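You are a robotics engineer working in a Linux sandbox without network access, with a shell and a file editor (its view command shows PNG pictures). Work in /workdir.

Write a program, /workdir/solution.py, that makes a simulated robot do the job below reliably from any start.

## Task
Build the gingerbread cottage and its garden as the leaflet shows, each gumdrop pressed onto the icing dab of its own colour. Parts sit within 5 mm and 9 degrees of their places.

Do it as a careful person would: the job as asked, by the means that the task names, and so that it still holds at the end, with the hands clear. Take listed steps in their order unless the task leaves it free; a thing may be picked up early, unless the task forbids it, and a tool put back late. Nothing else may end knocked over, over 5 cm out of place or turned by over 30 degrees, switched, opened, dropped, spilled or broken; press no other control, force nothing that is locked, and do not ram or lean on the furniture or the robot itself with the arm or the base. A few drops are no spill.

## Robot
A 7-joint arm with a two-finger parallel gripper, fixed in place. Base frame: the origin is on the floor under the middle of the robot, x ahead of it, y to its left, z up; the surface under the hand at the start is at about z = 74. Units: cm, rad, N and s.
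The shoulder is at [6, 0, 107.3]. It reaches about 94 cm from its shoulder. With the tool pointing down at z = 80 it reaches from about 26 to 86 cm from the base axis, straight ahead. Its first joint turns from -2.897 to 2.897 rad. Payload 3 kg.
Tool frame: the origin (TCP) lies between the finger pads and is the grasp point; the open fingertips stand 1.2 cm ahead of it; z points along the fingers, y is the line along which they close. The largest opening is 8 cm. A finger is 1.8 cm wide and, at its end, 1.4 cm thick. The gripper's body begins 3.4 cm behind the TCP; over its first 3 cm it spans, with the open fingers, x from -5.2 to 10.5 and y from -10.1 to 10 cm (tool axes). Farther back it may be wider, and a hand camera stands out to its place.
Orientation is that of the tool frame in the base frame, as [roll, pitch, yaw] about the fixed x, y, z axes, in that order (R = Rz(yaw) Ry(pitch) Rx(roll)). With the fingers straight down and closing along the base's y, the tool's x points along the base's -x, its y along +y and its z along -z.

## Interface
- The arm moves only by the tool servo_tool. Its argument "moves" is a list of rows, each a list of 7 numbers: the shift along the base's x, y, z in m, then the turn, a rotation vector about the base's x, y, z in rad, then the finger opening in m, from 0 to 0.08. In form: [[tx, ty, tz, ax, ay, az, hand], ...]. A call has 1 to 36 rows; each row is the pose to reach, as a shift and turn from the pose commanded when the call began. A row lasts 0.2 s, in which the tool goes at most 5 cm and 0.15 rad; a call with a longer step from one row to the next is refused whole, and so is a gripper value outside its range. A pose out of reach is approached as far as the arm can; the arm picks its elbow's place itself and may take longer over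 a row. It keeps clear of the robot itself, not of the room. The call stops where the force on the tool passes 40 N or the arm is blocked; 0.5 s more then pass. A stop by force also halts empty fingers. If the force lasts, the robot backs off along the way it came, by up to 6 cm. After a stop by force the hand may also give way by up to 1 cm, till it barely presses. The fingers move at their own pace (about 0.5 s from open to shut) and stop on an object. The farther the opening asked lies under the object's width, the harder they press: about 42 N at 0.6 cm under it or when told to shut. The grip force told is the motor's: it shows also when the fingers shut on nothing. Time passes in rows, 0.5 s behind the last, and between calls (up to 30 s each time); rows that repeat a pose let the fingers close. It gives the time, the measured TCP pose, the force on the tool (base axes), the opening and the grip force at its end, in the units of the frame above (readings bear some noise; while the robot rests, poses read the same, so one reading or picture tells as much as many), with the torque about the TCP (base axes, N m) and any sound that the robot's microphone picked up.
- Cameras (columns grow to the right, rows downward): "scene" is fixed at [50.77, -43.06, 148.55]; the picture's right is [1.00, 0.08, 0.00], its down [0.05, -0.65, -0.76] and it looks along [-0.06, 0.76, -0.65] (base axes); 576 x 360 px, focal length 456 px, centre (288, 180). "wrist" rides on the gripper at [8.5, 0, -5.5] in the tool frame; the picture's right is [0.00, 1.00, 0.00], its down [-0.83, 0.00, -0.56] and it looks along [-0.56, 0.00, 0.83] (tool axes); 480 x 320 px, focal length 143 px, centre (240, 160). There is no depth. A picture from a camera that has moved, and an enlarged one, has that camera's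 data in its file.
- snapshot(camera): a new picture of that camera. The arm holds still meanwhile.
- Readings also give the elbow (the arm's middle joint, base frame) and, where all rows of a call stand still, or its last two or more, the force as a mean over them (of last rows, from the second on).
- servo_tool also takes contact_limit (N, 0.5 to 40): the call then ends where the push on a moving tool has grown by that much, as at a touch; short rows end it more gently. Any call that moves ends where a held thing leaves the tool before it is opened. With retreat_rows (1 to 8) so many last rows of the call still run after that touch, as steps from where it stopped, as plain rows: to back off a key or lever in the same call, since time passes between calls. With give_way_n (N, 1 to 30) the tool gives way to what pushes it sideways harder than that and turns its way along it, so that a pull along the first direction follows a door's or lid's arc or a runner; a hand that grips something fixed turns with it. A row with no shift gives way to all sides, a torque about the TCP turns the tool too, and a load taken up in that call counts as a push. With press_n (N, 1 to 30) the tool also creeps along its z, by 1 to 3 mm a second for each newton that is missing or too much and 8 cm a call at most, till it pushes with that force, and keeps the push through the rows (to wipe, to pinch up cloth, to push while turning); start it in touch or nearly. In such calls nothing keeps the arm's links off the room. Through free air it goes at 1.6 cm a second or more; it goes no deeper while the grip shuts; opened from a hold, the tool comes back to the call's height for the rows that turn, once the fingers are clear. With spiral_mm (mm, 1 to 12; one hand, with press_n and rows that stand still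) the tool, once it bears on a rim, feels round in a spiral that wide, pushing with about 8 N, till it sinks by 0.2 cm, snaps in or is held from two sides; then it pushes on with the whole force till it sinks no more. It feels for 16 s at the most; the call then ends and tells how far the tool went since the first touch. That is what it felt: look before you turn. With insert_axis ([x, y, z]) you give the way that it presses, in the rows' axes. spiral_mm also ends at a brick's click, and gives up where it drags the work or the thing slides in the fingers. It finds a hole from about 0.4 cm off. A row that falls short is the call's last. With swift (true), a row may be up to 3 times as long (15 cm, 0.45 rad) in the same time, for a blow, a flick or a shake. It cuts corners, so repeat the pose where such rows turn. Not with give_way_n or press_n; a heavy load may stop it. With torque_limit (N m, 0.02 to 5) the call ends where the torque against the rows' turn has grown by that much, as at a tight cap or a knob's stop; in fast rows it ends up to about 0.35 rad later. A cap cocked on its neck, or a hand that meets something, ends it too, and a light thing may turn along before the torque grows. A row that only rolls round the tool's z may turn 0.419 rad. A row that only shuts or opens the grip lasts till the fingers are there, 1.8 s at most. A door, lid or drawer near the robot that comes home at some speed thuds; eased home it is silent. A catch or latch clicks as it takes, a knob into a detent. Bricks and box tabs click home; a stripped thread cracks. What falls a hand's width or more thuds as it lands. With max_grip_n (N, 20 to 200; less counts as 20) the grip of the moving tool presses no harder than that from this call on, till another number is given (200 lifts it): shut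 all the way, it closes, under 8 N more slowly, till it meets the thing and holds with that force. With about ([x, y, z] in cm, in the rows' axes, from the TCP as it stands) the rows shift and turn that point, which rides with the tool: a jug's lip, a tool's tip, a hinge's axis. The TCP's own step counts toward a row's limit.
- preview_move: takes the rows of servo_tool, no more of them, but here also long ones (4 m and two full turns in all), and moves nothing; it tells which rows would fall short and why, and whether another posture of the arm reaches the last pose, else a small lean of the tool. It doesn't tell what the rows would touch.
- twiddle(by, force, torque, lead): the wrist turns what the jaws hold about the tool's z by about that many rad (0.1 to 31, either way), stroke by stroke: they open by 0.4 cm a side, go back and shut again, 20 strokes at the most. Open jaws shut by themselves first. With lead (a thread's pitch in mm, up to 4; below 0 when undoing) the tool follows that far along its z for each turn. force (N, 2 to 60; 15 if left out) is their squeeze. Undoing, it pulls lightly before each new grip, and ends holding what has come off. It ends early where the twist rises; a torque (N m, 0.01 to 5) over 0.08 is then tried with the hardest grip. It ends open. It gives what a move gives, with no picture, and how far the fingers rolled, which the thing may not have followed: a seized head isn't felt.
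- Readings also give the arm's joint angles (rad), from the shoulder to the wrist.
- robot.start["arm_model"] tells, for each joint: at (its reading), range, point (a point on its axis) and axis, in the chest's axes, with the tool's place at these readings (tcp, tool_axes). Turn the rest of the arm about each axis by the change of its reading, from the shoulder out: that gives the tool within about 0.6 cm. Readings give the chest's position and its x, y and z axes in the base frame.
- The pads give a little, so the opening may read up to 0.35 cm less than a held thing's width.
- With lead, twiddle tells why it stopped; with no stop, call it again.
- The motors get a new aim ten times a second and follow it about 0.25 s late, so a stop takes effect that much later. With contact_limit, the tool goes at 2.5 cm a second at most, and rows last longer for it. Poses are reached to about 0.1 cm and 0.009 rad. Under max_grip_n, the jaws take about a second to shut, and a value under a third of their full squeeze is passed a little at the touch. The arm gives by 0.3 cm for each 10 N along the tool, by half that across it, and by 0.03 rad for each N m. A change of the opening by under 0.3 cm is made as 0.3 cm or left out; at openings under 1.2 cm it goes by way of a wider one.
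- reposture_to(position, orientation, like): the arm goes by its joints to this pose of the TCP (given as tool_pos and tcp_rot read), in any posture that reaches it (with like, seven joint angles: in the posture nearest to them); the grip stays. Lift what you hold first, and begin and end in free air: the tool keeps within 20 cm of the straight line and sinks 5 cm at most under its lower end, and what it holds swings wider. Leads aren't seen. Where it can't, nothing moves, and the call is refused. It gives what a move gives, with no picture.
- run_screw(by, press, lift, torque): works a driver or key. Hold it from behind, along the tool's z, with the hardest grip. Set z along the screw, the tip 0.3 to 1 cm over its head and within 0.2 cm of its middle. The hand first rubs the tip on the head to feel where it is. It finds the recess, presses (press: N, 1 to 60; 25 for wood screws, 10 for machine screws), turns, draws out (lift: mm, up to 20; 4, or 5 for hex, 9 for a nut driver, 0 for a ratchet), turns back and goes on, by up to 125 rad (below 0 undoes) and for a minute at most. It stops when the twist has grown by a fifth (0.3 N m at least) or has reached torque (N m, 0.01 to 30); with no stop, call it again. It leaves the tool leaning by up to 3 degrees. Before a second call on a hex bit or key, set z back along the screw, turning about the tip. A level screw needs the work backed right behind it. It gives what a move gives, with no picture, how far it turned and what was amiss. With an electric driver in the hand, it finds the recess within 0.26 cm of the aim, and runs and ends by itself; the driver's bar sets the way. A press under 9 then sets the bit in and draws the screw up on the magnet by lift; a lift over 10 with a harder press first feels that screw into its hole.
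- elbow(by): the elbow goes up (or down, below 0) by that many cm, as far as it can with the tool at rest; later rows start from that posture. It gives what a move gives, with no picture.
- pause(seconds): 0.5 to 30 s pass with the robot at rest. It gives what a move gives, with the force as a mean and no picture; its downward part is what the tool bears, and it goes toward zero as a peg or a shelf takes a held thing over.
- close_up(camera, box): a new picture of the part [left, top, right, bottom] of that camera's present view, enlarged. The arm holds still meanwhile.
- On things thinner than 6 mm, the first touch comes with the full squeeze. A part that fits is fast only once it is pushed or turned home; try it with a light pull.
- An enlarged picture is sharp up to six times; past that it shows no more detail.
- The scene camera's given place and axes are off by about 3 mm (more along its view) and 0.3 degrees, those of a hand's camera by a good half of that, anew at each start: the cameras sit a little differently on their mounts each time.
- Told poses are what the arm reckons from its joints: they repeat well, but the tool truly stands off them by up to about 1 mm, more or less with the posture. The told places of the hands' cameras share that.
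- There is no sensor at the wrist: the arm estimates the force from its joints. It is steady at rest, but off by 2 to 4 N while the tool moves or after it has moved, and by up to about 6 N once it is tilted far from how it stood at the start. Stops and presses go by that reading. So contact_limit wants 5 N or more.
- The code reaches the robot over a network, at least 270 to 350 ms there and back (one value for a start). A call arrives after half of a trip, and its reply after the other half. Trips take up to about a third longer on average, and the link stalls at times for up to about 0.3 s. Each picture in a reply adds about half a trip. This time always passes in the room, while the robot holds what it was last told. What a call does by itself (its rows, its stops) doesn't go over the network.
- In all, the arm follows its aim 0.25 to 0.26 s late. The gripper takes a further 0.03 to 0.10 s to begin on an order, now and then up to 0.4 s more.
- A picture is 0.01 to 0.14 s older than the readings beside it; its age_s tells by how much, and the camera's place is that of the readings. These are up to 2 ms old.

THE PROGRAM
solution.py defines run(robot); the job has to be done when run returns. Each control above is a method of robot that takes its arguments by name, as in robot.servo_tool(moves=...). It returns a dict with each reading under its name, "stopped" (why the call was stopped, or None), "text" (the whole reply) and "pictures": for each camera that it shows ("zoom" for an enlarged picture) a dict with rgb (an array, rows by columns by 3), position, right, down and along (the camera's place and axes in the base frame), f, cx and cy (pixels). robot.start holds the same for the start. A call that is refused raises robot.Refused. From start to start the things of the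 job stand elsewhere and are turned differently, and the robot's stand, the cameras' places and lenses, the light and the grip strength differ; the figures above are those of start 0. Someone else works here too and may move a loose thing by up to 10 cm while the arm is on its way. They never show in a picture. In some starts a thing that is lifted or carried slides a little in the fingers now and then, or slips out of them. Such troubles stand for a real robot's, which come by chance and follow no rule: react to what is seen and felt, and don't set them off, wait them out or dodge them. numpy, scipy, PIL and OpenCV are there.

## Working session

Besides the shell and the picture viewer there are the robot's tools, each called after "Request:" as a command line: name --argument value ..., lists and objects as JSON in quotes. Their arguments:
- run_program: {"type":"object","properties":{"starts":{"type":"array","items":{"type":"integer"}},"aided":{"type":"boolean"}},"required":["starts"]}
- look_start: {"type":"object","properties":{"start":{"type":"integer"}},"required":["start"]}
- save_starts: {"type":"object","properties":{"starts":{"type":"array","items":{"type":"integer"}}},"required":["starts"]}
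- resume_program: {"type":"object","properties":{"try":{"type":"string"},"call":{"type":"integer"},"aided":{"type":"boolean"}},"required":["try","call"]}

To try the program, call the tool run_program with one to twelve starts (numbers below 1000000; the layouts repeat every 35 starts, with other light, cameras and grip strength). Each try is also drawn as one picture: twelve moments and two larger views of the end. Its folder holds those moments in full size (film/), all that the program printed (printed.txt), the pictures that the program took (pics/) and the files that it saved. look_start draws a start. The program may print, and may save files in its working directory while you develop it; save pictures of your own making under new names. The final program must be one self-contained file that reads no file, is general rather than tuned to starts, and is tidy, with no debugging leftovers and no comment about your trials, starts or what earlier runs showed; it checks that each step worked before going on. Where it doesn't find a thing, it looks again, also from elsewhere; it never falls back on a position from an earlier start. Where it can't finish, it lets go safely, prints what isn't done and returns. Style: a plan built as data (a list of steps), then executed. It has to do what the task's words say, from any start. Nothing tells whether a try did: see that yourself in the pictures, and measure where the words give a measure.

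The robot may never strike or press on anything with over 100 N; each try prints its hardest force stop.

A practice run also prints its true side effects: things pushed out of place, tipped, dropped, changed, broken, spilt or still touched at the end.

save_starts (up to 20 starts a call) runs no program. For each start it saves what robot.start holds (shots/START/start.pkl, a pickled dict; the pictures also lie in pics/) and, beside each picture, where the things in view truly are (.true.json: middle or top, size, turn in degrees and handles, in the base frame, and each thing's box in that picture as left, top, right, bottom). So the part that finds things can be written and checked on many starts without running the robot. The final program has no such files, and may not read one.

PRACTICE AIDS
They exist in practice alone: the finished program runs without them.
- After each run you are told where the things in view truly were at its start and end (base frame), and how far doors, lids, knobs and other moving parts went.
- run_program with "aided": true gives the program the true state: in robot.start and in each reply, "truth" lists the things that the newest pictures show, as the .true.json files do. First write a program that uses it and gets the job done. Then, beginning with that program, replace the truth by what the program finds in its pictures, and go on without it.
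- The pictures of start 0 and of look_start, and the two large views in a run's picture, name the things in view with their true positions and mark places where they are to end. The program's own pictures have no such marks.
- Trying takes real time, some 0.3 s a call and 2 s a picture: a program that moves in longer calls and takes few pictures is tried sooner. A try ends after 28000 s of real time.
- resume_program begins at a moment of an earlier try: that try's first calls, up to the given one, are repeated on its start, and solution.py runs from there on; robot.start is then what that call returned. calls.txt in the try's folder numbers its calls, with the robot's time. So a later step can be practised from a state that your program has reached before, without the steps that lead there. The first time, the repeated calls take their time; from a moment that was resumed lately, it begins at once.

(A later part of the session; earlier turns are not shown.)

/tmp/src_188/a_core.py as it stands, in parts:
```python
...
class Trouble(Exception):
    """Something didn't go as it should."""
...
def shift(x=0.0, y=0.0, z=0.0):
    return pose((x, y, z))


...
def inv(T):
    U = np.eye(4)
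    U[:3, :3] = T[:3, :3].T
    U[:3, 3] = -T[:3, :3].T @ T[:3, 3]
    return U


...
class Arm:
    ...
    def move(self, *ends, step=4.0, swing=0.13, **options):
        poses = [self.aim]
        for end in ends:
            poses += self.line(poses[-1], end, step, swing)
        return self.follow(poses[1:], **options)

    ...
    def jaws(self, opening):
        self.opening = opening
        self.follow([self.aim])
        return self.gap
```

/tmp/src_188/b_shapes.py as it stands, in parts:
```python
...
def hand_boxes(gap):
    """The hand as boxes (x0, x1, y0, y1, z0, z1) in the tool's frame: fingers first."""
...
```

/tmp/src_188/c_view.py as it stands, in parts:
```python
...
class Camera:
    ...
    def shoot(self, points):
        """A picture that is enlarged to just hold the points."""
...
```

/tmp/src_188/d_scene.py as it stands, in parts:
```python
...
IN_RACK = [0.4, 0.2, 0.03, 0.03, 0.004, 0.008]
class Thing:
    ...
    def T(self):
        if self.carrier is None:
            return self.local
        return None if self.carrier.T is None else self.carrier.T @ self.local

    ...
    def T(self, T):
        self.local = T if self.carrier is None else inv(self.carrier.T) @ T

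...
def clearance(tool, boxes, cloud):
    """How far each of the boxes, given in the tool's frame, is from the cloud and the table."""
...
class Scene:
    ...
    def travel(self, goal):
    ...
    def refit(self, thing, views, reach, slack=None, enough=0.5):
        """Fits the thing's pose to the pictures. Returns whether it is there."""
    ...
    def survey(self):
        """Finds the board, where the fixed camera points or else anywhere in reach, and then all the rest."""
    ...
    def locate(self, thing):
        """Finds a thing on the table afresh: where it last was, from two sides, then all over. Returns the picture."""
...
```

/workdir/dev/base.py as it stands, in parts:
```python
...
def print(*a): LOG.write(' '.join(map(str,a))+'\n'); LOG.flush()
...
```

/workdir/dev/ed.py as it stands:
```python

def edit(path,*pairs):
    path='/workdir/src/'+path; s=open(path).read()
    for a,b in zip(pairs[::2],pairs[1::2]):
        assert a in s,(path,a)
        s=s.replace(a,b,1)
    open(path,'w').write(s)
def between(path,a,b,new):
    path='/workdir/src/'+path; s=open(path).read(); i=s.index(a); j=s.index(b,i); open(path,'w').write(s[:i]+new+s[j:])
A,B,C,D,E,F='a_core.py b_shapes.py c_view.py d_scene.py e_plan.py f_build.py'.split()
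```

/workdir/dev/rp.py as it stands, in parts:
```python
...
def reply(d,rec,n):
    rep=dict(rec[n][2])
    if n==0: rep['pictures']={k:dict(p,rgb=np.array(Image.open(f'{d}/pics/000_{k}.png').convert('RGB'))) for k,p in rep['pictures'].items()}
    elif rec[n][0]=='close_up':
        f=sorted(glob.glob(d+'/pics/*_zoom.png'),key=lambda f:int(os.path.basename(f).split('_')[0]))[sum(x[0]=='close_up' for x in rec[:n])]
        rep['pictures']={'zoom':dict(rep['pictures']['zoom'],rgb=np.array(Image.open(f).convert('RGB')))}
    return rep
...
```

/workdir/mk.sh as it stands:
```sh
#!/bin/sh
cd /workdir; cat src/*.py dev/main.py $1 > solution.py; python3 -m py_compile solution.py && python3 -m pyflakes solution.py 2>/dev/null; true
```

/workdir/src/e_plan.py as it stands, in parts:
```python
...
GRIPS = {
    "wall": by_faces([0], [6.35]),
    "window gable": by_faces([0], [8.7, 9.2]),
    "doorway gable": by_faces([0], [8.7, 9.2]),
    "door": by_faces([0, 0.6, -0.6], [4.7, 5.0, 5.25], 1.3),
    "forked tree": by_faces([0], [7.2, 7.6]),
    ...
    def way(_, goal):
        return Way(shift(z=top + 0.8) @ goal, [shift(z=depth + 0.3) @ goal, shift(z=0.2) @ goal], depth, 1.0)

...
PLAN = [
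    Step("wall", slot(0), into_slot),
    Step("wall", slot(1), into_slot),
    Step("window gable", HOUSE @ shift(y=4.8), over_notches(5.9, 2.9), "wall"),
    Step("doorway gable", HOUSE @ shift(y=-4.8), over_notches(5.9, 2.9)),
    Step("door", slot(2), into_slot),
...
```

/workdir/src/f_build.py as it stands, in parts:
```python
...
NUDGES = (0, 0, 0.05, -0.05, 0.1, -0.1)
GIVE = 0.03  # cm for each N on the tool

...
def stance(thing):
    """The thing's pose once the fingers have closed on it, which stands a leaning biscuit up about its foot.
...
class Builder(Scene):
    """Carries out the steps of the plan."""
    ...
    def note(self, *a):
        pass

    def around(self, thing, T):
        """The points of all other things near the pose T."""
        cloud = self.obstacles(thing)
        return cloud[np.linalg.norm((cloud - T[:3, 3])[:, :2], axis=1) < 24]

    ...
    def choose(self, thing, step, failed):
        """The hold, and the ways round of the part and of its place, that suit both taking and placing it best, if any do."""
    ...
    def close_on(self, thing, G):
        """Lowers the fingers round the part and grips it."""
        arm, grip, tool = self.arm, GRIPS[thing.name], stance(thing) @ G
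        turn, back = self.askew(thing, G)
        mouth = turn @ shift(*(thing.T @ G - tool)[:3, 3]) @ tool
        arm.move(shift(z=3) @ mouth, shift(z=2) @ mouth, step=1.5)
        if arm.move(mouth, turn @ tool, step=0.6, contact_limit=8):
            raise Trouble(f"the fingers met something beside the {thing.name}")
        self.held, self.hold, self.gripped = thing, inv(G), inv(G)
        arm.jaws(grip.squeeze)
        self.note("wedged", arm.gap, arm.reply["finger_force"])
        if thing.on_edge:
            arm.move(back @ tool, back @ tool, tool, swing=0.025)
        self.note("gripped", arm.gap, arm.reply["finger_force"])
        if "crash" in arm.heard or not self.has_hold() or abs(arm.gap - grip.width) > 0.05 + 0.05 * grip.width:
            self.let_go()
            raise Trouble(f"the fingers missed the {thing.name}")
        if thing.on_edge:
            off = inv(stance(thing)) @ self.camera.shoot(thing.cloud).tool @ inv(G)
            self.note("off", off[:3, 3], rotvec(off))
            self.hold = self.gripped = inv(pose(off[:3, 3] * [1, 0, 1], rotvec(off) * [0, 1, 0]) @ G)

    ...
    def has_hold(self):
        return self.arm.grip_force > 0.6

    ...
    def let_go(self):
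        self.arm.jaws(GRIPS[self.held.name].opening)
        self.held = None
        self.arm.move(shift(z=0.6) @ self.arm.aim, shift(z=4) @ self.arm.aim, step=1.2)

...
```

```bash
cd /workdir; grep -n -A8 "^RACKS" src/b_shapes.py; grep -n -A16 "^def hand_boxes" src/*.py; ls runs | tail -12; ls -la --time-style=full-iso runs/190_* runs/196_* -d; cat src/c_view.py | sed -n 1,270p
```

```text
158:RACKS = {
159-    "big rack": [("wall", -5.7), ("wall", -1.9), ("window gable", 1.9), ("doorway gable", 5.7)],
160-    "small rack": [("forked tree", -7.2), ("pointed tree", -3.6), ("door", 0), ("fence", 3.6), ("fence", 7.2)],
161-}
162-
163-
164-def hand_boxes(gap):
165-    """The hand as boxes (x0, x1, y0, y1, z0, z1) in the tool's frame: fingers first."""
166-    finger = [(0.9, 0, 1.4, -0.7, 1.2), (1.0, 0.7, 1.8, -1.3, -0.7), (1.0, 1.0, 2.2, -1.9, -1.3), (1.1, 1.1, 2.6, -3.4, -1.9)]
src/b_shapes.py:164:def hand_boxes(gap):
src/b_shapes.py-165-    """The hand as boxes (x0, x1, y0, y1, z0, z1) in the tool's frame: fingers first."""
src/b_shapes.py-166-    finger = [(0.9, 0, 1.4, -0.7, 1.2), (1.0, 0.7, 1.8, -1.3, -0.7), (1.0, 1.0, 2.2, -1.9, -1.3), (1.1, 1.1, 2.6, -3.4, -1.9)]
src/b_shapes.py-167-    boxes = [(-x, x, *sorted((side * (gap / 2 + a), side * (gap / 2 + b))), z0, z1)
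src/b_shapes.py-168-             for x, a, b, z0, z1 in finger for side in (-1, 1)]
src/b_shapes.py-169-    return np.array(boxes + [(-2.0, 2.0, -10.1, 10.1, -6.0, -3.4), (-3.0, 3.0, -10.3, 10.3, -11, -6.0),
src/b_shapes.py-170-                             (-5.3, -2.0, -2.5, 2.5, -7.0, -3.4), (6.8, 10.7, -1.6, 1.6, -9.5, -4.6),
src/b_shapes.py-171-                             (2.0, 7.0, -1.0, 1.0, -9.5, -6.5), (-6.0, 6.0, -6.0, 6.0, -28, -10.5)])
src/b_shapes.py-172-
src/b_shapes.py-173-
src/b_shapes.py-174-def pads(gap):
src/b_shapes.py-175-    """The two dark finger pads in the tool's frame."""
src/b_shapes.py-176-    outline = [(-0.9, -0.6), (0.9, -0.6), (0.9, 0.88), (0.58, 1.2), (-0.58, 1.2), (-0.9, 0.88)]
src/b_shapes.py-177-    return Shape([Prism("dark", outline, low, low + 0.95, rot(x=np.pi / 2)) for low in (gap / 2, -gap / 2 - 0.95)], pitch=0.15)
193_start192
193_start201
193_start208
194_start165
194_start192
194_start208
194_start211
195_start165
195_start192
196_start192
196_start201
196_start208
drwxr-xr-x 4 agent agent 4096 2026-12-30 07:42:16.224577920 +0000 runs/190_start192
drwxr-xr-x 4 agent agent 4096 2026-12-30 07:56:25.740608969 +0000 runs/190_start201
drwxr-xr-x 4 agent agent 4096 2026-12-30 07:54:16.692604253 +0000 runs/190_start204
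drwxr-xr-x 4 agent agent 4096 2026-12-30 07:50:50.376596712 +0000 runs/190_start205
drwxr-xr-x 4 agent agent 4096 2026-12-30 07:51:40.164598532 +0000 runs/190_start206
drwxr-xr-x 4 agent agent 4096 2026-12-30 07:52:03.100599370 +0000 runs/190_start207
drwxr-xr-x 4 agent agent 4096 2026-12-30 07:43:14.832580062 +0000 runs/190_start208
drwxr-xr-x 4 agent agent 4096 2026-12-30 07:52:36.272600582 +0000 runs/190_start209
drwxr-xr-x 4 agent agent 4096 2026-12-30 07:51:37.432598432 +0000 runs/190_start210
drwxr-xr-x 4 agent agent 4096 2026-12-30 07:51:25.244597986 +0000 runs/190_start211
drwxr-xr-x 4 agent agent 4096 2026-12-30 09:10:46.108771992 +0000 runs/196_start192
drwxr-xr-x 4 agent agent 4096 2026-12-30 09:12:04.604774861 +0000 runs/196_start201
drwxr-xr-x 4 agent agent 4096 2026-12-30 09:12:21.792775489 +0000 runs/196_start208


# ------------------------------------------------------------------ pictures

# log(red / green), log(blue / green), their spread, least and most brightness, all against the board's white
COLOURS = {
    "table": (0.07, -0.34, 0.06, 0.3, 2), "tray": (-0.42, 0.24, 0.2, 0.2, 2), "white": (0, 0, 0.06, 0.55, 2),
    "paper": (0.02, -0.09, 0.06, 0.45, 2), "dark": (-0.09, 0.05, 0.14, 0, 0.38), "biscuit": (0.48, -0.47, 0.11, 0.12, 2),
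    "pink": (0.45, 0.19, 0.11, 0.3, 2), "wafer": (0.24, -0.5, 0.06, 0.3, 2), "fir": (-0.5, -0.48, 0.15, 0.08, 2),
    "red": (1.1, 0.0, 0.25, 0.2, 2), "yellow": (0.18, -1.25, 0.25, 0.3, 2), "green": (-0.75, -0.64, 0.2, 0.2, 2),
    "purple": (0.53, 0.68, 0.2, 0.15, 2), "foil": (0, 0.04, 0.06, 0.3, 2),
}
MOUNT = shift(8.5, 0, -5.56) @ rot(y=-0.597) @ rot(z=np.pi / 2)


def strangeness(rgb, colour):
    """How many spreads the white-balanced pixels lie from the colour."""
    red, blue, spread, least, most = COLOURS[colour]
    logs = np.log(rgb + 0.01)
    bright = rgb.max(-1)
    hue = np.hypot(logs[..., 0] - logs[..., 1] - red, (logs[..., 2] - logs[..., 1] - blue) / 1.3) / spread
    return np.hypot(hue, np.maximum(np.maximum(least - bright, bright - most), 0) / 0.06)


def likeness(rgb, colour):
    return 1 / (1 + (strangeness(rgb, colour) / 1.7) ** 4)


class View:
    """One picture of the wrist camera, white-balanced, with the camera's corrected pose."""

    def __init__(self, picture, white, amend, gap):
        self.told = shift(*picture["position"])
        axes = np.array([picture[key] for key in ("right", "down", "along")]).T
        self.told[:3, :3] = Rotation.from_matrix(axes).as_matrix()
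        self.f, self.centre = picture["f"], np.array([picture["cx"], picture["cy"]]) - 0.5
        self.rgb = (np.asarray(picture["rgb"]) / white).astype(np.float32)
        self.T = self.told @ amend
        self.tool = self.told @ inv(MOUNT)
        boxes = hand_boxes(gap)[:9] + [-0.15, 0.15, -0.05, 0.05, -0.1, 0.15]
        self.hand = [block("white", *box).placed(self.tool) for box in boxes]

    @property
    def eye(self):
        return self.T[:3, 3]

    def project(self, points):
        local = apply(inv(self.T), points)
        return self.centre + self.f * local[..., :2] / np.maximum(local[..., 2:], 0.05)

    def sample(self, pixels):
        pixels = pixels.astype(np.float32)
        return cv2.remap(self.rgb, pixels[..., 0], pixels[..., 1], cv2.INTER_LINEAR, borderValue=(1, 0, 1))

    def shows(self, points, blockers=(), border=5):
        pixels = self.project(points)
        seen = ((pixels > border) & (pixels < np.array(self.rgb.shape[1::-1]) - border)).all(1)
        for prism in [*blockers, *self.hand]:
            seen[seen] = ~prism.hides(self.eye, points[seen])
        return seen

    def top_view(self, centre, half, scale):
        """The level plane through centre as this picture shows it: rows along y, columns along x."""
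        steps = (np.arange(2 * half + 1) - half) / scale
        return self.sample(self.project(centre + np.dstack([*np.meshgrid(steps, steps), np.zeros((len(steps),) * 2)])))


def stencil(prisms, eye, centre, half, scale):
    """Which prism, counted from 1, the top view round centre would show at each pixel."""
    labels = np.zeros((2 * half + 1,) * 2, np.uint8)
    floor = prisms[0].rings[..., 2].max()
    for label, prism in enumerate(prisms, 1):
        rings = prism.rings.copy()
        if label > 1:
            rings[..., 2] = np.maximum(rings[..., 2], floor)
        flat = eye + (rings - eye) * ((centre[2] - eye[2]) / np.minimum(rings[..., 2:] - eye[2], -1))
        low, high = np.round(((flat - centre)[..., :2] * scale + half) * 16).astype(np.int32)
        for polygon in (low, high, *np.stack([low, high, np.roll(high, -1, 0), np.roll(low, -1, 0)], 1)):
            cv2.fillPoly(labels, [polygon], label, shift=4)
    return labels


def match(view, prisms, near, radius, yaws, scale, taken):
    """The best score, and its pose, of the prisms' coloured silhouette over places round near and the yaws."""
    corners = np.concatenate([prism.rings.reshape(-1, 3) for prism in prisms])
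    centre = near + UP * prisms[0].rings[..., 2].max()
    slant = np.linalg.norm((view.eye - near)[:2]) / (view.eye[2] - near[2])
    size = 1.25 * np.linalg.norm(corners[:, :2], axis=1).max() + np.ptp(corners[:, 2]) * min(slant, 1.5) + 1.5
    half, span = int(size * scale), int(np.ceil(radius * scale))
    top = view.top_view(centre, half + span, scale)
    colours = np.array([""] + [prism.colour for prism in prisms])
    maps = {colour: likeness(top, colour) for colour in set(colours[1:])}
    ground = np.maximum(likeness(top, "table"), likeness(top, "tray")) - maps[colours[1]]
    steps = (np.arange(2 * span + 1) - span) / scale
    places = near[:2] + np.dstack(np.meshgrid(steps, steps))
    barred = np.zeros(places.shape[:2], bool)
    for T, extent in taken:
        barred |= (np.abs((places - T[:2, 3]) @ rot(z=yaw_of(T))[:2, :2]) < extent).all(2)
    best = (-1.0, shift(*near))
    for yaw in yaws:
        labels = stencil([prism.placed(shift(*near) @ rot(z=yaw)) for prism in prisms], view.eye, centre, half, scale)
        away = cv2.distanceTransform((labels == 0).astype(np.uint8), cv2.DIST_L2, 3)
        ring = ((away > 0) & (away <= max(0.7 * scale, 2))).astype(np.float32)
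        masks = {colour: (colours[labels] == colour).astype(np.float32) for colour in maps}
        weights = {colour: mask.sum() ** 0.3 for colour, mask in masks.items() if mask.any()}
        body = sum(cv2.matchTemplate(maps[colour], masks[colour] * (weight / masks[colour].sum()), cv2.TM_CCORR)
                   for colour, weight in weights.items()) / sum(weights.values())
        scores = body * (1 + cv2.matchTemplate(ground, ring / ring.sum(), cv2.TM_CCORR)) / 2
        scores[barred] = -1
        where = np.unravel_index(scores.argmax(), scores.shape)
        if scores[where] > best[0]:
            best = (float(scores[where]), shift(*places[where], near[2]) @ rot(z=yaw))
    return best


def search(view, prisms, near, radius, yaws, scale, taken=()):
    """Looks for a thing that stands within radius of near, but not in the `taken` rectangles (pose, half size)."""
    score, T = match(view, prisms, near, radius, yaws, scale, taken)
    if np.linalg.norm(T[:3, 3] - near) > 3:
        score, T = match(view, prisms, T[:3, 3], 4, yaws, scale, taken)
    fine = yaw_of(T) + np.arange(-3, 4) * 0.035 if len(yaws) > 1 else yaws
    return match(view, prisms, T[:3, 3], 1.2, fine, 2 * scale, taken)


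def trace(view, shape, T, reach, blockers):
    """For the marks in view: their points, their normals in the picture and up to three edges found along those."""
    points, along, first, second = (shape.marks @ T[:3, :3].T).transpose(1, 0, 2)
    points = points + T[:3, 3]
    sight = unit(view.eye - points)
    facing = np.sort([(first * sight).sum(1), (second * sight).sum(1)], 0)
    outline = facing[0] <= 0
    crease = (facing[0] > 0.2) & ((first * second).sum(1) < 0.6)
    keep = (facing[1] > 0) & (outline | crease) & (np.abs((along * sight).sum(1)) < 0.995)
    outward = unit(first + second)
    keep[keep] = view.shows((points + 0.1 * outward + 0.05 * sight)[keep], [*shape.placed(T), *blockers])
    for prism in blockers:
        alike = keep & outline & (shape.colours == prism.colour)
        if alike.any():
            keep[alike] = ~prism.hides(view.eye, (points + 0.06 * outward - 25 * sight)[alike])
    if not keep.any():
        return None
    points, along, outward, outline, colours = (a[keep] for a in (points, along, outward, outline, shape.colours))
    pixels = view.project(points)
    tangent = unit(view.project(points + 0.01 * along) - pixels)
    normal = tangent[:, ::-1] * [1, -1]
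    normal *= np.sign(((view.project(points + 0.01 * outward) - pixels) * normal).sum(1))[:, None]
    zoom = view.f / apply(inv(view.T), points)[:, 2]
    limit = np.clip(reach * zoom, 2.0, 45)
    steps = np.arange(-np.ceil(limit.max()) - 4, np.ceil(limit.max()) + 4.1, 0.5)
    lines = pixels[:, None] + steps[:, None] * normal[:, None]
    profile = sum(view.sample(lines + side * tangent[:, None]) for side in (-1.2, 0, 1.2)) / 3
    smooth = ndimage.gaussian_filter1d(profile, 1.5, axis=1)
    slope = np.linalg.norm(ndimage.gaussian_filter1d(profile, 1.8, axis=1, order=1), axis=2)
    strange = np.zeros_like(slope)
    for colour in set(colours):
        strange[colours == colour] = strangeness(smooth[colours == colour], colour)
    light = smooth.mean(2)
    inside, outside = np.roll(strange, 5, 1), np.roll(strange, -5, 1)
    drop = np.where((colours == "white")[:, None], (np.roll(light, 4, 1) - np.roll(light, -4, 1)) * 25, outside - inside)
    suits = np.where(outline[:, None], np.clip(drop / 2, 0, 1), 0.5 * (outside < 2.2)) * (inside < 2.6)
    peak = (slope > np.roll(slope, 1, 1)) & (slope >= np.roll(slope, -1, 1)) & (np.abs(steps) <= limit[:, None])
    merit = peak * suits * np.clip(slope / 0.03 - 0.2, 0, 1) ** 0.5 * (1 + np.minimum(slope, 0.1) * 5) / 1.5
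    rows, picks = np.arange(len(points))[:, None], np.clip(np.argsort(-merit, 1)[:, :3], 1, len(steps) - 2)
    a, b, c = (slope[rows, picks + k] for k in (-1, 0, 1))
    offsets = steps[picks] + 0.5 * np.clip(0.5 * (a - c) / (a - 2 * b + c - 1e-9), -1, 1)
    return dict(points=shape.marks[keep, 0], normal=normal, zoom=zoom, noise=np.hypot(0.35, 0.015 * zoom), outline=outline,
                merit=merit[rows, picks], found=(pixels * normal).sum(1)[:, None] + offsets)


def misfit(view, sighting, T, tolerance, swell=0.0):
    """Each mark's distance from the likeliest edge, in units of its noise, and the weight that it earns."""
    noise = sighting["noise"][:, None]
    expected = (view.project(apply(T, sighting["points"])) * sighting["normal"]).sum(1)[:, None]
    gaps = expected + swell * noise * sighting["outline"][:, None] - sighting["found"]
    weights = sighting["merit"] / (1 + (gaps / np.hypot(1.5 * noise, tolerance * sighting["zoom"][:, None])) ** 2) ** 2
    rows, picks = np.arange(len(gaps)), weights.argmax(1)
    return (gaps / noise)[rows, picks], weights[rows, picks]


def adjust(views, shape, place, slack, reach, blockers=(), blur=1.0):
    """Fits numbers, expected within slack of zero, so that the shape's edges meet those in the pictures.

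    place(numbers, view) gives the shape's pose for a view. Blur may swell the outline a little in each picture.
    Returns the numbers and the share of the outline that was found.
    """
    count = len(slack)
    slack = np.r_[slack, np.full(len(views), blur)]
    numbers = np.zeros(len(slack))
    for scope in (reach, reach / 2, min(reach / 4, 0.1)):
        sightings = [(k, view, trace(view, shape, place(numbers[:count], view), scope, blockers))
                     for k, view in enumerate(views, count)]
        sightings = [entry for entry in sightings if entry[2]]
        for tolerance in scope * np.array([0.8, 0.5, 0.3, 0.15, 0.1]):
            normal, pull = np.eye(len(slack)), -numbers / slack
            for k, view, sighting in sightings:
                gaps, weights = misfit(view, sighting, place(numbers[:count], view), tolerance, numbers[k])
                tries = numbers[:count] + 1e-3 * np.r_[np.zeros((1, count)), np.diag(slack[:count])]
                pixels = np.array([view.project(apply(place(row, view), sighting["points"])) for row in tries])
                slopes = np.zeros((len(gaps), len(slack)))
                slopes[:, :count] = (((pixels[1:] - pixels[0]) * sighting["normal"]).sum(2) * 1e3 / sighting["noise"]).T
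                slopes[:, k] = sighting["outline"] * blur
                weights = weights * min(1, 40 / len(gaps)) / (1 + (tolerance / 0.06) ** 2)
                normal += slopes.T @ (slopes * weights[:, None])
                pull -= slopes.T @ (gaps * weights)
            numbers = numbers + slack * np.linalg.solve(normal, pull)
    hits = []
    for k, view, sighting in sightings:
        gaps, weights = misfit(view, sighting, place(numbers[:count], view), 0.03, numbers[k])
        hits += list(((np.abs(gaps) < 3.5) & (weights > 0.01))[sighting["outline"]])
    return numbers[:count], sum(hits) / max(len(hits), 12)


def fit(views, shape, T, slack, reach, blockers=()):
    """The shape's pose near T; slack is how far it may be shifted along and turned about its own axes."""
    numbers, share = adjust(views, shape, lambda x, view: T @ pose(x[:3], x[3:]), slack, reach, blockers)
    return T @ pose(numbers[:3], numbers[3:]), share


def slide(view, shape, hold, blockers):
    """How far a held part has slid out along the fingers, going by the ends of its outline."""
    slides = np.arange(-0.1, 1.0, 0.025)
    sighting = trace(view, shape, view.tool @ shift(z=0.35) @ hold, 0.7, blockers)
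    if sighting is None:
        return 0.0
    expected = np.array([(view.project(apply(view.tool @ shift(z=z) @ hold, sighting["points"])) * sighting["normal"]).sum(1)
                         for z in slides])
    rate = np.abs(expected[-1] - expected[0]) / np.ptp(slides) + 1e-6
    gaps = (expected[..., None] - sighting["found"]) / rate[:, None]
    votes = (sighting["merit"] / (1 + (gaps / 0.08) ** 2) ** 2).max(2)
    scores = votes[:, sighting["outline"] & (rate > 0.3 * sighting["zoom"])].sum(1)
    return slides[scores.argmax()] if scores.max() > scores[np.abs(slides) < 0.13].max() + 0.9 else 0.0


class Camera:
    """The wrist camera. Every picture also tells the arm where its commanded pose really lies."""

    def __init__(self, arm):
        self.arm = arm
        self.white = np.array([200.0, 200.0, 195.0])
        self.amend = np.eye(4)
        self.lens = View(arm.robot.start["pictures"]["wrist"], self.white, self.amend, arm.gap)

    def shoot(self, points):
        """A picture that is enlarged to just hold the points."""
        size = np.array(self.lens.rgb.shape[1::-1], float)
        self.lens.T = self.arm.aim @ MOUNT
        pixels = np.clip(self.lens.project(points), 0, size)
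        half = size * np.clip(1.12 * (np.ptp(pixels, axis=0) / size).max(), 1 / 6, 1) / 2
        middle = np.clip((pixels.min(0) + pixels.max(0)) / 2, half, size - half)
        reply = self.arm.robot.close_up(camera="wrist", box=[float(v) for v in (*middle - half, *middle + half)])
        view = View(reply["pictures"]["zoom"], self.white, self.amend, self.arm.gap)
        self.arm.rebase(view.tool)
        return view

    def balance(self, view, whites):
        """Takes these colours of the picture as white, in it and from now on."""
        tint = np.median(whites, 0)
        view.rgb /= tint
        self.white = self.white * tint

    def calibrate(self):
        """Finds how the camera sits on its mount from where it sees the finger pads."""
        gap = self.arm.jaws(3.0)
        view = self.shoot(apply(self.arm.aim, 1.2 * pads(gap).cloud))
        view.hand = view.hand[2:]
        numbers, share = adjust([view], pads(gap), lambda x, _: view.told @ inv(pose(x[:3], x[3:])) @ inv(MOUNT),
                                [0.15] * 3 + [0.002] * 3, 0.4)
        if share > 0.5:
            self.amend = pose(numbers[:3], numbers[3:])
        return share > 0.5
```

```bash
cd /workdir; for r in 103 114 137 162 190; do for d in runs/${r}_*; do if grep -q "crash" $d/log.txt 2>/dev/null; then n=$(grep -n -m1 crash $d/log.txt | cut -d: -f1); echo "$d: $(head -$n $d/log.txt | grep '=== STEP' | tail -1 | cut -c1-40) | $(sed -n "$((n-1))p;$((n+1))p" $d/log.txt | cut -c1-50 | tr '\n' '|')"; fi; done; done; sed -n 95,157p src/b_shapes.py
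```

```text
runs/103_start168: 313 === STEP fence clock 683.9 | 332 refit fence 0.865 [0.221 -0.011 -0.007] [0.001|336 gripped 0.69 38.2|
runs/103_start173: 301 === STEP fence clock 613.5 | 307 refit fence 0.919 [0.041 0.035 -0.003] [0.001 |311 gripped 0.64 22.6|
runs/114_start179: 175 === STEP roof clock 368.6 | 189 refit roof 0.942 [-0.007 0.005 -0.006] [-0.001|192 STOP stopped in row 1: the force on the tool p|
runs/114_start181: 99 === STEP doorway gable clock 193.8 | 105 refit doorway gable 0.978 [-0.059 0.052 -0.004|109 gripped 0.77 32.4|
runs/114_start182: 19 === STEP wall clock 38.4 | 25 refit wall 0.953 [-0.058 0.036 0.005] [-0.002 0|29 STOP stopped in row 1: the held thing left the |
runs/114_start185: 21 === STEP wall clock 40.7 | 28 refit wall 0.986 [-0.116 0.058 0.001] [-0.004 0|32 STOP stopped in row 1: the held thing left the |
runs/114_start187: 107 === STEP doorway gable clock 232.8 | 113 refit doorway gable 0.993 [-0.033 0.039 0.002]|117 gripped 0.62 32.0|
runs/137_start163: 100 === STEP doorway gable clock 197.1 | 106 refit doorway gable 0.963 [-0.067 0.173 0.004]|110 gripped 0.67 22.3|
runs/137_start165: 75 === STEP window gable clock 150.1 | 81 refit window gable 0.97 [-0.087 0.075 0.005] [0|85 gripped 0.41 0.0|
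runs/137_start190: 294 === STEP fence clock 593.9 | 301 refit fence 1.0 [0.026 0.025 -0.002] [0.001 -0|305 gripped 0.73 21.1|
runs/162_start192: 284 === STEP fence clock 577.5 | 290 refit fence 1.0 [0.001 -0.074 0.0] [-0.003 0.0|293 gripped 0.59 40.4|
runs/162_start201: 101 === STEP doorway gable clock 212.8 | 108 refit doorway gable 0.938 [-0.078 -0.124 0.004|111 gripped 0.63 39.1|
runs/190_start192: 234 === STEP wafer clock 485.2 | 239 refit wafer 0.891 [0.075 0.0 0.108] [-0.0 -0.0|242 STOP stopped in row 1: the held thing left the|
runs/190_start208: 243 === STEP pointed tree clock 494.1 | 249 refit pointed tree 0.955 [0.002 0.082 -0.001] |252 wedged 0.74 18.2|
runs/190_start211: 371 === STEP fence clock 808.7 | 414 refit fence 1.0 [0.032 -0.024 -0.005] [-0.002 |417 wedged 0.68 24.7|


def notch(x, mouth, floor):
    lip = mouth + np.sign(floor - mouth) * 0.28
    return [(x - 0.53, mouth), (x - 0.34, lip), (x - 0.34, floor), (x + 0.34, floor), (x + 0.34, lip), (x + 0.53, mouth)]


def gumdrop(colour):
    """A stack of discs; its marks lie on the smooth skin, with normals a little to either side."""
    profile = np.array([(1.02, 0), (1.01, 0.4), (1.0, 0.8), (0.98, 1.25), (0.88, 1.54), (0.7, 1.78), (0.37, 1.92), (0, 1.95)])
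    discs = [Prism(colour, circle(r1), z0, z1) for (_, z0), (r1, z1) in zip(profile[:-2], profile[1:])]
    rows = []
    for k, (radius, z) in enumerate(profile[:-1]):
        below = np.array([0, -1.0]) if k == 0 else unit((profile[k] - profile[k - 1])[::-1] * [1, -1])
        above = unit((profile[k + 1] - profile[k])[::-1] * [1, -1])
        for angle in np.arange(32) * np.pi / 16:
            turn, side = rot(z=angle)[:3, :3], np.pi / 32
            rows.append(np.array([[radius, 0, z], [0, 1, 0], [below[0], 0, below[1]], [above[0], 0, above[1]]]) @ turn.T)
            middle, along = (profile[k] + profile[k + 1]) / 2, unit(profile[k + 1] - profile[k])
            rows.append(np.array([[middle[0], 0, middle[1]], [along[0], 0, along[1]],
                                  [above[0], -side, above[1]], [above[0], side, above[1]]]) @ turn.T)
    return Shape(discs, [(colour, np.array(rows))])


def rim(prism, pitch, side):
    """Marks round the prism's top that count as an outline from anywhere above; side is -1 round a hole."""
    rows = prism.edges(pitch)
    rows = rows[rows[:, 3, 2] > 0.5]
    rows[:, 2] = 0.01 * side * rows[:, 2] - UP
    return rows


def board():
    """The cake board, with the middle of its iced top at the origin."""
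    slots = [block("dark", x - a, x + a, y - b, y + b, -0.01, 0) for x, y, a, b in SLOTS]
    dabs = [Prism(colour, circle(1.21, x, y, 24), 0, 0.2) for colour, (x, y) in DABS.items()]
    marks = [("white", rim(slot, 0.3, -1)) for slot in slots] + [(dab.colour, dab.edges(0.4)) for dab in dabs]
    marks.append(("foil", rim(block("foil", -14.48, 14.48, -11.98, 11.98, -1.21, -1.2), 1.2, 1)))
    return Shape([block("white", -14, 14, -11.5, 11.5, -2, -0.01)] + slots + dabs, marks)


SLOTS = [(-8.7, 3.5, 0.33, 6.46), (-0.3, 3.5, 0.33, 6.46), (-6.1, -3.4, 0.33, 1.26),
         (9.0, 5.5, 1.46, 0.33), (-10.0, -9.5, 3.06, 0.33), (1.2, -9.5, 3.06, 0.33)]
DABS = {"red": (2.5, -5.2), "yellow": (7.0, -3.0), "green": (7.5, -8.0), "purple": (11.6, -5.2)}
GABLE = notch(4.2, 0, 3.1) + [(5.8, 0), (5.8, 2.8), (6.67, 3.35), (7.78, 4.62), (7.22, 5.1), (6.56, 4.48), (0.2, 9.8)]
BOUGHS = [(1.4, 1.2), (3.2, 1.2), (1.8, 3.4), (2.6, 3.4), (1.35, 5.4), (1.9, 5.4)]
SHAPES = {
    "board": board(),
    "wall": plate("biscuit", [(6.4, 0), (6.4, 6.9)] + notch(4.8, 6.9, 3.9)[::-1]),
    "window gable": plate("biscuit", GABLE),
    "doorway gable": plate("biscuit", [(0, 4.3), (0.92, 3.92), (1.3, 3.0), (1.3, 0)] + GABLE),
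    "door": plate("red", [(1.2, 0), (1.2, 3.9), (1.11, 4.36), (0.85, 4.75), (0.46, 5.01), (0, 5.1)]),
    "forked tree": plate("fir", [(1.4, 0)] + [(x, z + 1) for x, z in BOUGHS] + [(0.95, 8)] + notch(0, 8, 4.4)[:2:-1]),
    "pointed tree": plate("fir", notch(0, 0, 3.6)[3:] + [(1.4, 0)] + BOUGHS + [(0, 8.6)]),
    "fence": plate("biscuit", [(3, 0), (3, 3.4), (2.25, 4.2), (1.5, 3.4), (0.75, 4.2), (0, 3.4)]),
    "roof": Shape([block("biscuit", -4.15, 4.15, -6.4, 6.4, 0, 0.6)]
                  + [block("pink", -0.83, 0.83, y - 0.83, y + 0.83, 0.6, 2.0) for y in (-4, 0, 4)]),
    "wafer": Shape([Prism("wafer", circle(0.7), -6, 6, shift(z=0.7) @ rot(y=np.pi / 2))]),
    "big rack": Shape([block("dark", -6.45, 6.45, -8.0, 8.0, 0, 2.0)]),
    "small rack": Shape([block("dark", -3.7, 3.7, -8.9, 8.9, 0, 2.0)]),
    "leaflet": Shape([Prism("paper", rectangle(-21, 21, 0, 29.7), -0.3, 0, rot(x=1.09))], pitch=1.0),
    **{colour + " gumdrop": gumdrop(colour) for colour in DABS},
}
```

```bash
cd /workdir; cp -r src /tmp/src_196; python3 - <<'E'
import sys; sys.path.insert(0,'dev')
from ed import *
between(F,'    def size_up(self','    def close_on(self','''    def gape(self, thing, G):
        """The opening to close from: jaws that start wide meet a biscuit more gently, but its neighbours may be in the way."""
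        grip = GRIPS[thing.name]
        room = clearance(stance(thing) @ G, hand_boxes(WIDE), self.around(thing, thing.T))[:8].min()
        return WIDE if grip.opening < WIDE and room > 0.3 else grip.opening

    def size_up(self, thing, G, overview=None):
        """Brings the open fingers above the part and measures it from there. The jaws are truest after being shut empty."""
        self.arm.jaws(0.0)
        self.arm.jaws(self.gape(thing, G))
        self.travel(shift(z=3.5) @ stance(thing) @ G)
        view = self.camera.shoot(thing.cloud)
        if not (self.refit(thing, [view], 0.7, IN_RACK, 0.6) if thing.on_edge
                else self.refit(thing, [view], 0.6) and self.refit(thing, [overview, view], 0.4)):
            raise Trouble(f"the {thing.name} has been moved")

''')
E
grep -n -A6 "def between" dev/ed.py; grep -n "def close_on" src/f_build.py
```

```text
8:def between(path,a,b,new):
9-    path='/workdir/src/'+path; s=open(path).read(); i=s.index(a); j=s.index(b,i); open(path,'w').write(s[:i]+new+s[j:])
10-A,B,C,D,E,F='a_core.py b_shapes.py c_view.py d_scene.py e_plan.py f_build.py'.split()
181:    def close_on(self, thing, G):
```

```bash
cd /workdir; python3 - <<'E'
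import sys; sys.path.insert(0,'dev')
from ed import *
between(F,'    def close_on(self','        if "crash" in arm.heard or not self.has_hold()','''    def close_on(self, thing, G):
        """Lowers the fingers round the part and grips it."""
        arm, grip, tool = self.arm, GRIPS[thing.name], stance(thing) @ G
        mouth = shift(*(thing.T @ G - tool)[:3, 3]) @ tool
        arm.move(shift(z=3) @ mouth, shift(z=2) @ mouth, step=1.5)
        if arm.move(mouth, tool, step=0.6, contact_limit=8):
            raise Trouble(f"the fingers met something beside the {thing.name}")
        self.held, self.hold, self.gripped = thing, inv(G), inv(G)
        arm.jaws(grip.squeeze)
        self.note("gripped", arm.gap, arm.reply["finger_force"])
''')
edit(F,'GIVE = 0.03 ','WIDE = 2.1  # cm between the jaws before they close, if there is room\nGIVE = 0.03 ')
E
cat > dev/x_all.py <<'E'

def _run(robot):
    b=Builder(robot); arm=b.arm; b.survey(); seen=[]; used=[]; line=''
    for k,step in enumerate(PLAN[:12]):
        thing=next(t for t in b.things if t.name==step.part and t not in used); used.append(thing)
        if k in SKIP: continue
        line+=' | '+thing.name[:5]; arm.heard=''; n=0
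        try:
            ov=b.locate(thing.carrier or thing)
            choice=b.choose(thing,step,[])
            if choice is None: continue
            G,turn,_=choice; thing.T=thing.T@turn
            b.size_up(thing,G,ov); op=arm.opening; line+=f' {op}'
            for n in range(REPS):
                if n: 
                    if thing.on_edge and n%3==0: b.size_up(thing,G,ov)
                    else: arm.jaws(0.); arm.jaws(op)
                b.close_on(thing,G)
                f=arm.grip_force; b.let_go()
            line+=f' ok{f}'
        except Trouble as e:
            line+=f" X{n+1}" if 'crash' in arm.heard else f' ?{n+1} {str(e)[-14:]}'; b.held=None; arm.jaws(GRIPS[thing.name].opening); arm.move(shift(z=4)@arm.aim,step=1.2)
    print(line)
E
printf 'REPS=6; SKIP=(5,6)\n' > /tmp/x.py; ./mk.sh "dev/x_all.py /tmp/x.py"
```

```text
(no output)
```

Request:
run_program --starts '[192,201,208,165]' --aided true

```text
start 192: the program ran to its end; ended at 503 s after 313 calls; force stops 0; side effects: gb wall0 broken; gb gable0 broken; gb fence0 broken; gb wall1 broken; gb gable1 broken; gb fence1 broken; picture: runs/197_start192/film.png
truly, at the start (base frame, cm): iced cake board middle [48.1, 44.4, 75.1], turned -43.0 degrees; gingerbread side wall middle [33.3, 65.2, 78.2], turned 21.0 degrees; doorway gable middle [30.6, 72.2, 79.7], turned 21.0 degrees; gingerbread roof panel middle [22.6, 52.9, 75.0], turned 57.0 degrees; gingerbread fence middle [66.3, 35.5, 76.9], turned 45.0 degrees; gingerbread side wall middle [34.7, 61.6, 78.2], turned 21.0 degrees; window gable middle [32.0, 68.7, 79.7], turned 21.0 degrees; gingerbread roof panel middle [9.2, 71.0, 75.0], turned -91.0 degrees; gingerbread fence middle [68.9, 33.0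, 76.9], turned 45.0 degrees; forked tree half middle [76.5, 25.3, 78.8], turned 45.0 degrees; pointed tree half middle [74.0, 27.9, 79.1], turned 45.0 degrees; red gingerbread door middle [71.4, 30.4, 77.3], turned 45.0 degrees; wafer roll middle [75.9, 9.5, 74.7], turned -79.0 degrees; red gumdrop middle [43.4, 24.7, 75.0], turned -80.0 degrees; yellow gumdrop middle [68.8, 47.1, 75.0], turned -6.0 degrees; green gumdrop middle [56.7, 9.2, 75.0], turned -125.0 degrees
truly, at the end (base frame, cm): iced cake board middle [48.1, 44.4, 75.1], turned -43.0 degrees; gingerbread side wall middle [360.9, -1661.6, -5996.6], turned 21.0 degrees; doorway gable middle [30.6, 72.3, 79.7], turned 20.0 degrees; gingerbread roof panel middle [22.6, 52.9, 75.0], turned 57.0 degrees; gingerbread fence middle [66.3, 35.5, 76.9], turned 45.0 degrees; gingerbread side wall middle [78.2, -1944.5, -5996.6], turned 21.0 degrees; window gable middle [7.5, -2015.3, -5995.1], turned 21.0 degrees; gingerbread roof panel middle [9.2, 71.0, 75.0], turned -91.0 degrees; gingerbread fence middle [68.8, 33.0, 76.9], turned 45.0 degrees; forked tree half middle [76.5, 25.3, 78.8], turned 45.0 degrees; pointed tree half middle [73.9, 27.9, 79.1], turned 47.0 degrees; red gingerbread door middle [71.4, 30.4, 77.3], turned 45.0 degrees; wafer roll middle [75.9, 9.5, 74.7], turned -79.0 degrees; red gumdrop middle [43.4, 24.7, 75.0], turned -80.0 degrees; yellow gumdrop middle [68.8, 47.1, 75.0], turned -6.0 degrees; purple gumdrop middle [73.6, 38.4, 75.0], turned -65.0 degrees
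 | wall 2.1 X3 | wall 1.5 X2 | windo 2.1 X1 | doorw 2.1 X1 | door 1.3 ok7.5 | wafer 2.4 ok5.7 | forke 1.5 X1 | point 2.1 ok7.7 | fence 1.5 X2 | fence 2.1 X3

start 201: the program ran to its end; ended at 678 s after 441 calls; force stops 0; side effects: gb wall0 broken; gb fence0 broken; gb wall1 broken; gb fence1 broken; gb tree0 broken; picture: runs/197_start201/film.png
truly, at the start (base frame, cm): iced cake board middle [46.8, 31.6, 75.1], turned 46.0 degrees; gingerbread side wall middle [33.9, 53.1, 78.2], turned 54.0 degrees; doorway gable middle [27.7, 57.5, 79.7], turned 54.0 degrees; gingerbread roof panel middle [20.4, 40.4, 75.0], turned 82.0 degrees; gingerbread fence middle [64.0, 24.8, 76.9], turned 46.0 degrees; gingerbread side wall middle [37.0, 50.9, 78.2], turned 54.0 degrees; window gable middle [30.8, 55.3, 79.7], turned 54.0 degrees; gingerbread roof panel middle [19.3, 66.7, 75.0], turned 9.0 degrees; gingerbread fence middle [66.6, 22.3, 76.9], turned 46.0 degrees; forked tree half middle [74.4, 14.8, 78.8], turned 46.0 degrees; pointed tree half middle [71.8, 17.3, 79.1], turned 46.0 degrees; red gingerbread door middle [69.2, 19.8, 77.3], turned 46.0 degrees; wafer roll middle [52.7, 2.3, 74.7], turned 110.0 degrees; red gumdrop middle [63.8, 12.9, 75.5], turned 71.0 degrees; yellow gumdrop middle [59.7, 15.9, 75.5], turned 91.0 degrees; green gumdrop middle [78.9, 9.2, 75.0], turned 172.0 degrees
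truly, at the end (base frame, cm): iced cake board middle [46.8, 31.6, 75.1], turned 46.0 degrees; gingerbread side wall middle [360.9, -1675.8, -5996.6], turned 54.0 degrees; doorway gable middle [27.7, 57.6, 79.7], turned 55.0 degrees; gingerbread roof panel middle [20.4, 40.4, 75.0], turned 82.0 degrees; gingerbread fence middle [64.0, 24.7, 76.9], turned 46.0 degrees; gingerbread side wall middle [78.2, -1958.7, -5996.6], turned 54.0 degrees; window gable middle [30.8, 55.3, 79.7], turned 54.0 degrees; gingerbread roof panel middle [19.3, 66.7, 75.0], turned 9.0 degrees; gingerbread fence middle [66.5, 22.3, 76.9], turned 46.0 degrees; forked tree half middle [-204.6, -2241.6, -5996.0], turned 46.0 degrees; pointed tree half middle [71.8, 17.3, 79.1], turned 46.0 degrees; red gingerbread door middle [69.2, 19.8, 77.3], turned 46.0 degrees; wafer roll middle [52.7, 2.3, 74.7], turned 111.0 degrees; red gumdrop middle [63.8, 12.9, 75.5], turned 71.0 degrees; yellow gumdrop middle [59.7, 15.9, 75.5], turned 91.0 degrees; green gumdrop middle [78.9, 9.2, 75.0], turned 172.0 degrees
 | wall 2.1 X1 | wall 1.5 X2 | windo 2.1 ok8.3 | doorw 2.1 ok8.4 | door 1.3 ok7.7 | wafer 2.4 ok5.7 | forke 1.5 X4 | point 2.1 ok7.6 | fence 1.5 X2 | fence 2.1 X6

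start 208: the program ran to its end; ended at 800 s after 550 calls; force stops 0; side effects: none; picture: runs/197_start208/film.png
truly, at the start (base frame, cm): iced cake board middle [33.3, 48.0, 75.1], turned -45.0 degrees; gingerbread side wall middle [18.3, 72.5, 78.2], turned 35.0 degrees; doorway gable middle [14.0, 78.7, 79.7], turned 35.0 degrees; gingerbread roof panel middle [7.5, 59.2, 75.0], turned -180.0 degrees; gingerbread fence middle [52.2, 34.9, 76.9], turned 47.0 degrees; gingerbread side wall middle [20.5, 69.4, 78.2], turned 35.0 degrees; window gable middle [16.1, 75.6, 79.7], turned 35.0 degrees; gingerbread roof panel middle [-4.3, 71.4, 75.0], turned 53.0 degrees; gingerbread fence middle [54.8, 32.5, 76.9], turned 47.0 degrees; forked tree half middle [62.6, 25.0, 78.8], turned 47.0 degrees; pointed tree half middle [60.0, 27.5, 79.1], turned 47.0 degrees; red gingerbread door middle [57.4, 30.0, 77.3], turned 47.0 degrees; wafer roll middle [74.2, 27.8, 74.7], turned -107.0 degrees; red gumdrop middle [72.2, 19.0, 75.0], turned -156.0 degrees; yellow gumdrop middle [33.5, 19.5, 75.0], turned 76.0 degrees; green gumdrop middle [40.6, 29.8, 75.0], turned 139.0 degrees
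truly, at the end (base frame, cm): iced cake board middle [33.3, 48.0, 75.1], turned -45.0 degrees; gingerbread side wall middle [18.2, 72.5, 78.2], turned 35.0 degrees; doorway gable middle [13.9, 78.8, 79.7], turned 35.0 degrees; gingerbread roof panel middle [7.5, 59.2, 75.0], turned -180.0 degrees; gingerbread fence middle [52.2, 34.8, 76.9], turned 47.0 degrees; gingerbread side wall middle [20.4, 69.4, 78.2], turned 35.0 degrees; window gable middle [16.1, 75.6, 79.7], turned 35.0 degrees; gingerbread roof panel middle [-4.3, 71.4, 75.0], turned 53.0 degrees; gingerbread fence middle [54.8, 32.4, 76.9], turned 46.0 degrees; forked tree half middle [62.4, 25.2, 78.8], turned 46.0 degrees; pointed tree half middle [60.1, 27.4, 79.1], turned 46.0 degrees; red gingerbread door middle [57.4, 29.9, 77.3], turned 47.0 degrees; wafer roll middle [74.2, 27.7, 74.7], turned -107.0 degrees; red gumdrop middle [72.2, 19.0, 75.0], turned -156.0 degrees; green gumdrop middle [40.6, 29.8, 75.0], turned 139.0 degrees; purple gumdrop middle [20.7, 34.5, 75.0], turned -68.0 degrees
 | wall 2.1 ok8.2 | wall 1.5 ok7.9 | windo 2.1 ok8.0 | doorw 2.1 ok8.0 | door 1.3 ok6.8 | wafer 2.4 ok11.0 | forke 1.5 ok8.2 | point 2.1 ok7.2 | fence 1.5 ok7.8 | fence 2.1 ok8.2

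start 165: the program ran to its end; ended at 788 s after 549 calls; force stops 0; side effects: none; picture: runs/197_start165/film.png
truly, at the start (base frame, cm): iced cake board middle [46.6, 54.2, 75.1], turned -39.0 degrees; gingerbread side wall middle [28.7, 70.6, 78.2], turned 47.0 degrees; doorway gable middle [23.2, 75.9, 79.7], turned 47.0 degrees; gingerbread roof panel middle [15.0, 58.2, 75.0], turned 57.0 degrees; gingerbread fence middle [63.2, 41.2, 76.9], turned 58.0 degrees; gingerbread side wall middle [31.5, 68.0, 78.2], turned 47.0 degrees; window gable middle [26.0, 73.3, 79.7], turned 47.0 degrees; gingerbread roof panel middle [7.0, 73.7, 75.0], turned -53.0 degrees; gingerbread fence middle [66.3, 39.3, 76.9], turned 58.0 degrees; forked tree half middle [75.5, 33.6, 78.8], turned 58.0 degrees; pointed tree half middle [72.4, 35.5, 79.1], turned 58.0 degrees; red gingerbread door middle [69.4, 37.4, 77.3], turned 58.0 degrees; wafer roll middle [63.5, 9.3, 74.7], turned -89.0 degrees; red gumdrop middle [37.4, 34.5, 75.0], turned -15.0 degrees; yellow gumdrop middle [29.6, 37.8, 75.0], turned -78.0 degrees; green gumdrop middle [55.6, 35.0, 75.5], turned 47.0 degrees
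truly, at the end (base frame, cm): iced cake board middle [46.6, 54.2, 75.1], turned -39.0 degrees; gingerbread side wall middle [28.8, 70.5, 78.2], turned 46.0 degrees; doorway gable middle [23.3, 75.8, 79.7], turned 46.0 degrees; gingerbread roof panel middle [15.0, 58.2, 75.0], turned 57.0 degrees; gingerbread fence middle [63.3, 41.2, 76.9], turned 58.0 degrees; gingerbread side wall middle [31.5, 67.9, 78.2], turned 46.0 degrees; window gable middle [26.0, 73.2, 79.7], turned 46.0 degrees; gingerbread roof panel middle [7.0, 73.7, 75.0], turned -53.0 degrees; gingerbread fence middle [66.3, 39.3, 76.9], turned 58.0 degrees; forked tree half middle [75.5, 33.5, 78.8], turned 58.0 degrees; pointed tree half middle [72.4, 35.5, 79.1], turned 57.0 degrees; red gingerbread door middle [69.3, 37.4, 77.3], turned 58.0 degrees; wafer roll middle [63.5, 9.3, 74.7], turned -89.0 degrees; red gumdrop middle [37.4, 34.5, 75.0], turned -15.0 degrees; yellow gumdrop middle [29.6, 37.8, 75.0], turned -78.0 degrees; green gumdrop middle [55.6, 35.0, 75.5], turned 47.0 degrees
 | wall 2.1 ok5.4 | wall 1.5 ok5.0 | windo 2.1 ok5.5 | doorw 2.1 ok5.4 | door 1.3 ok4.6 | wafer 2.4 ok6.9 | forke 1.5 ok5.3 | point 2.1 ok5.2 | fence 1.5 ok5.2 | fence 2.1 ok5.4
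```

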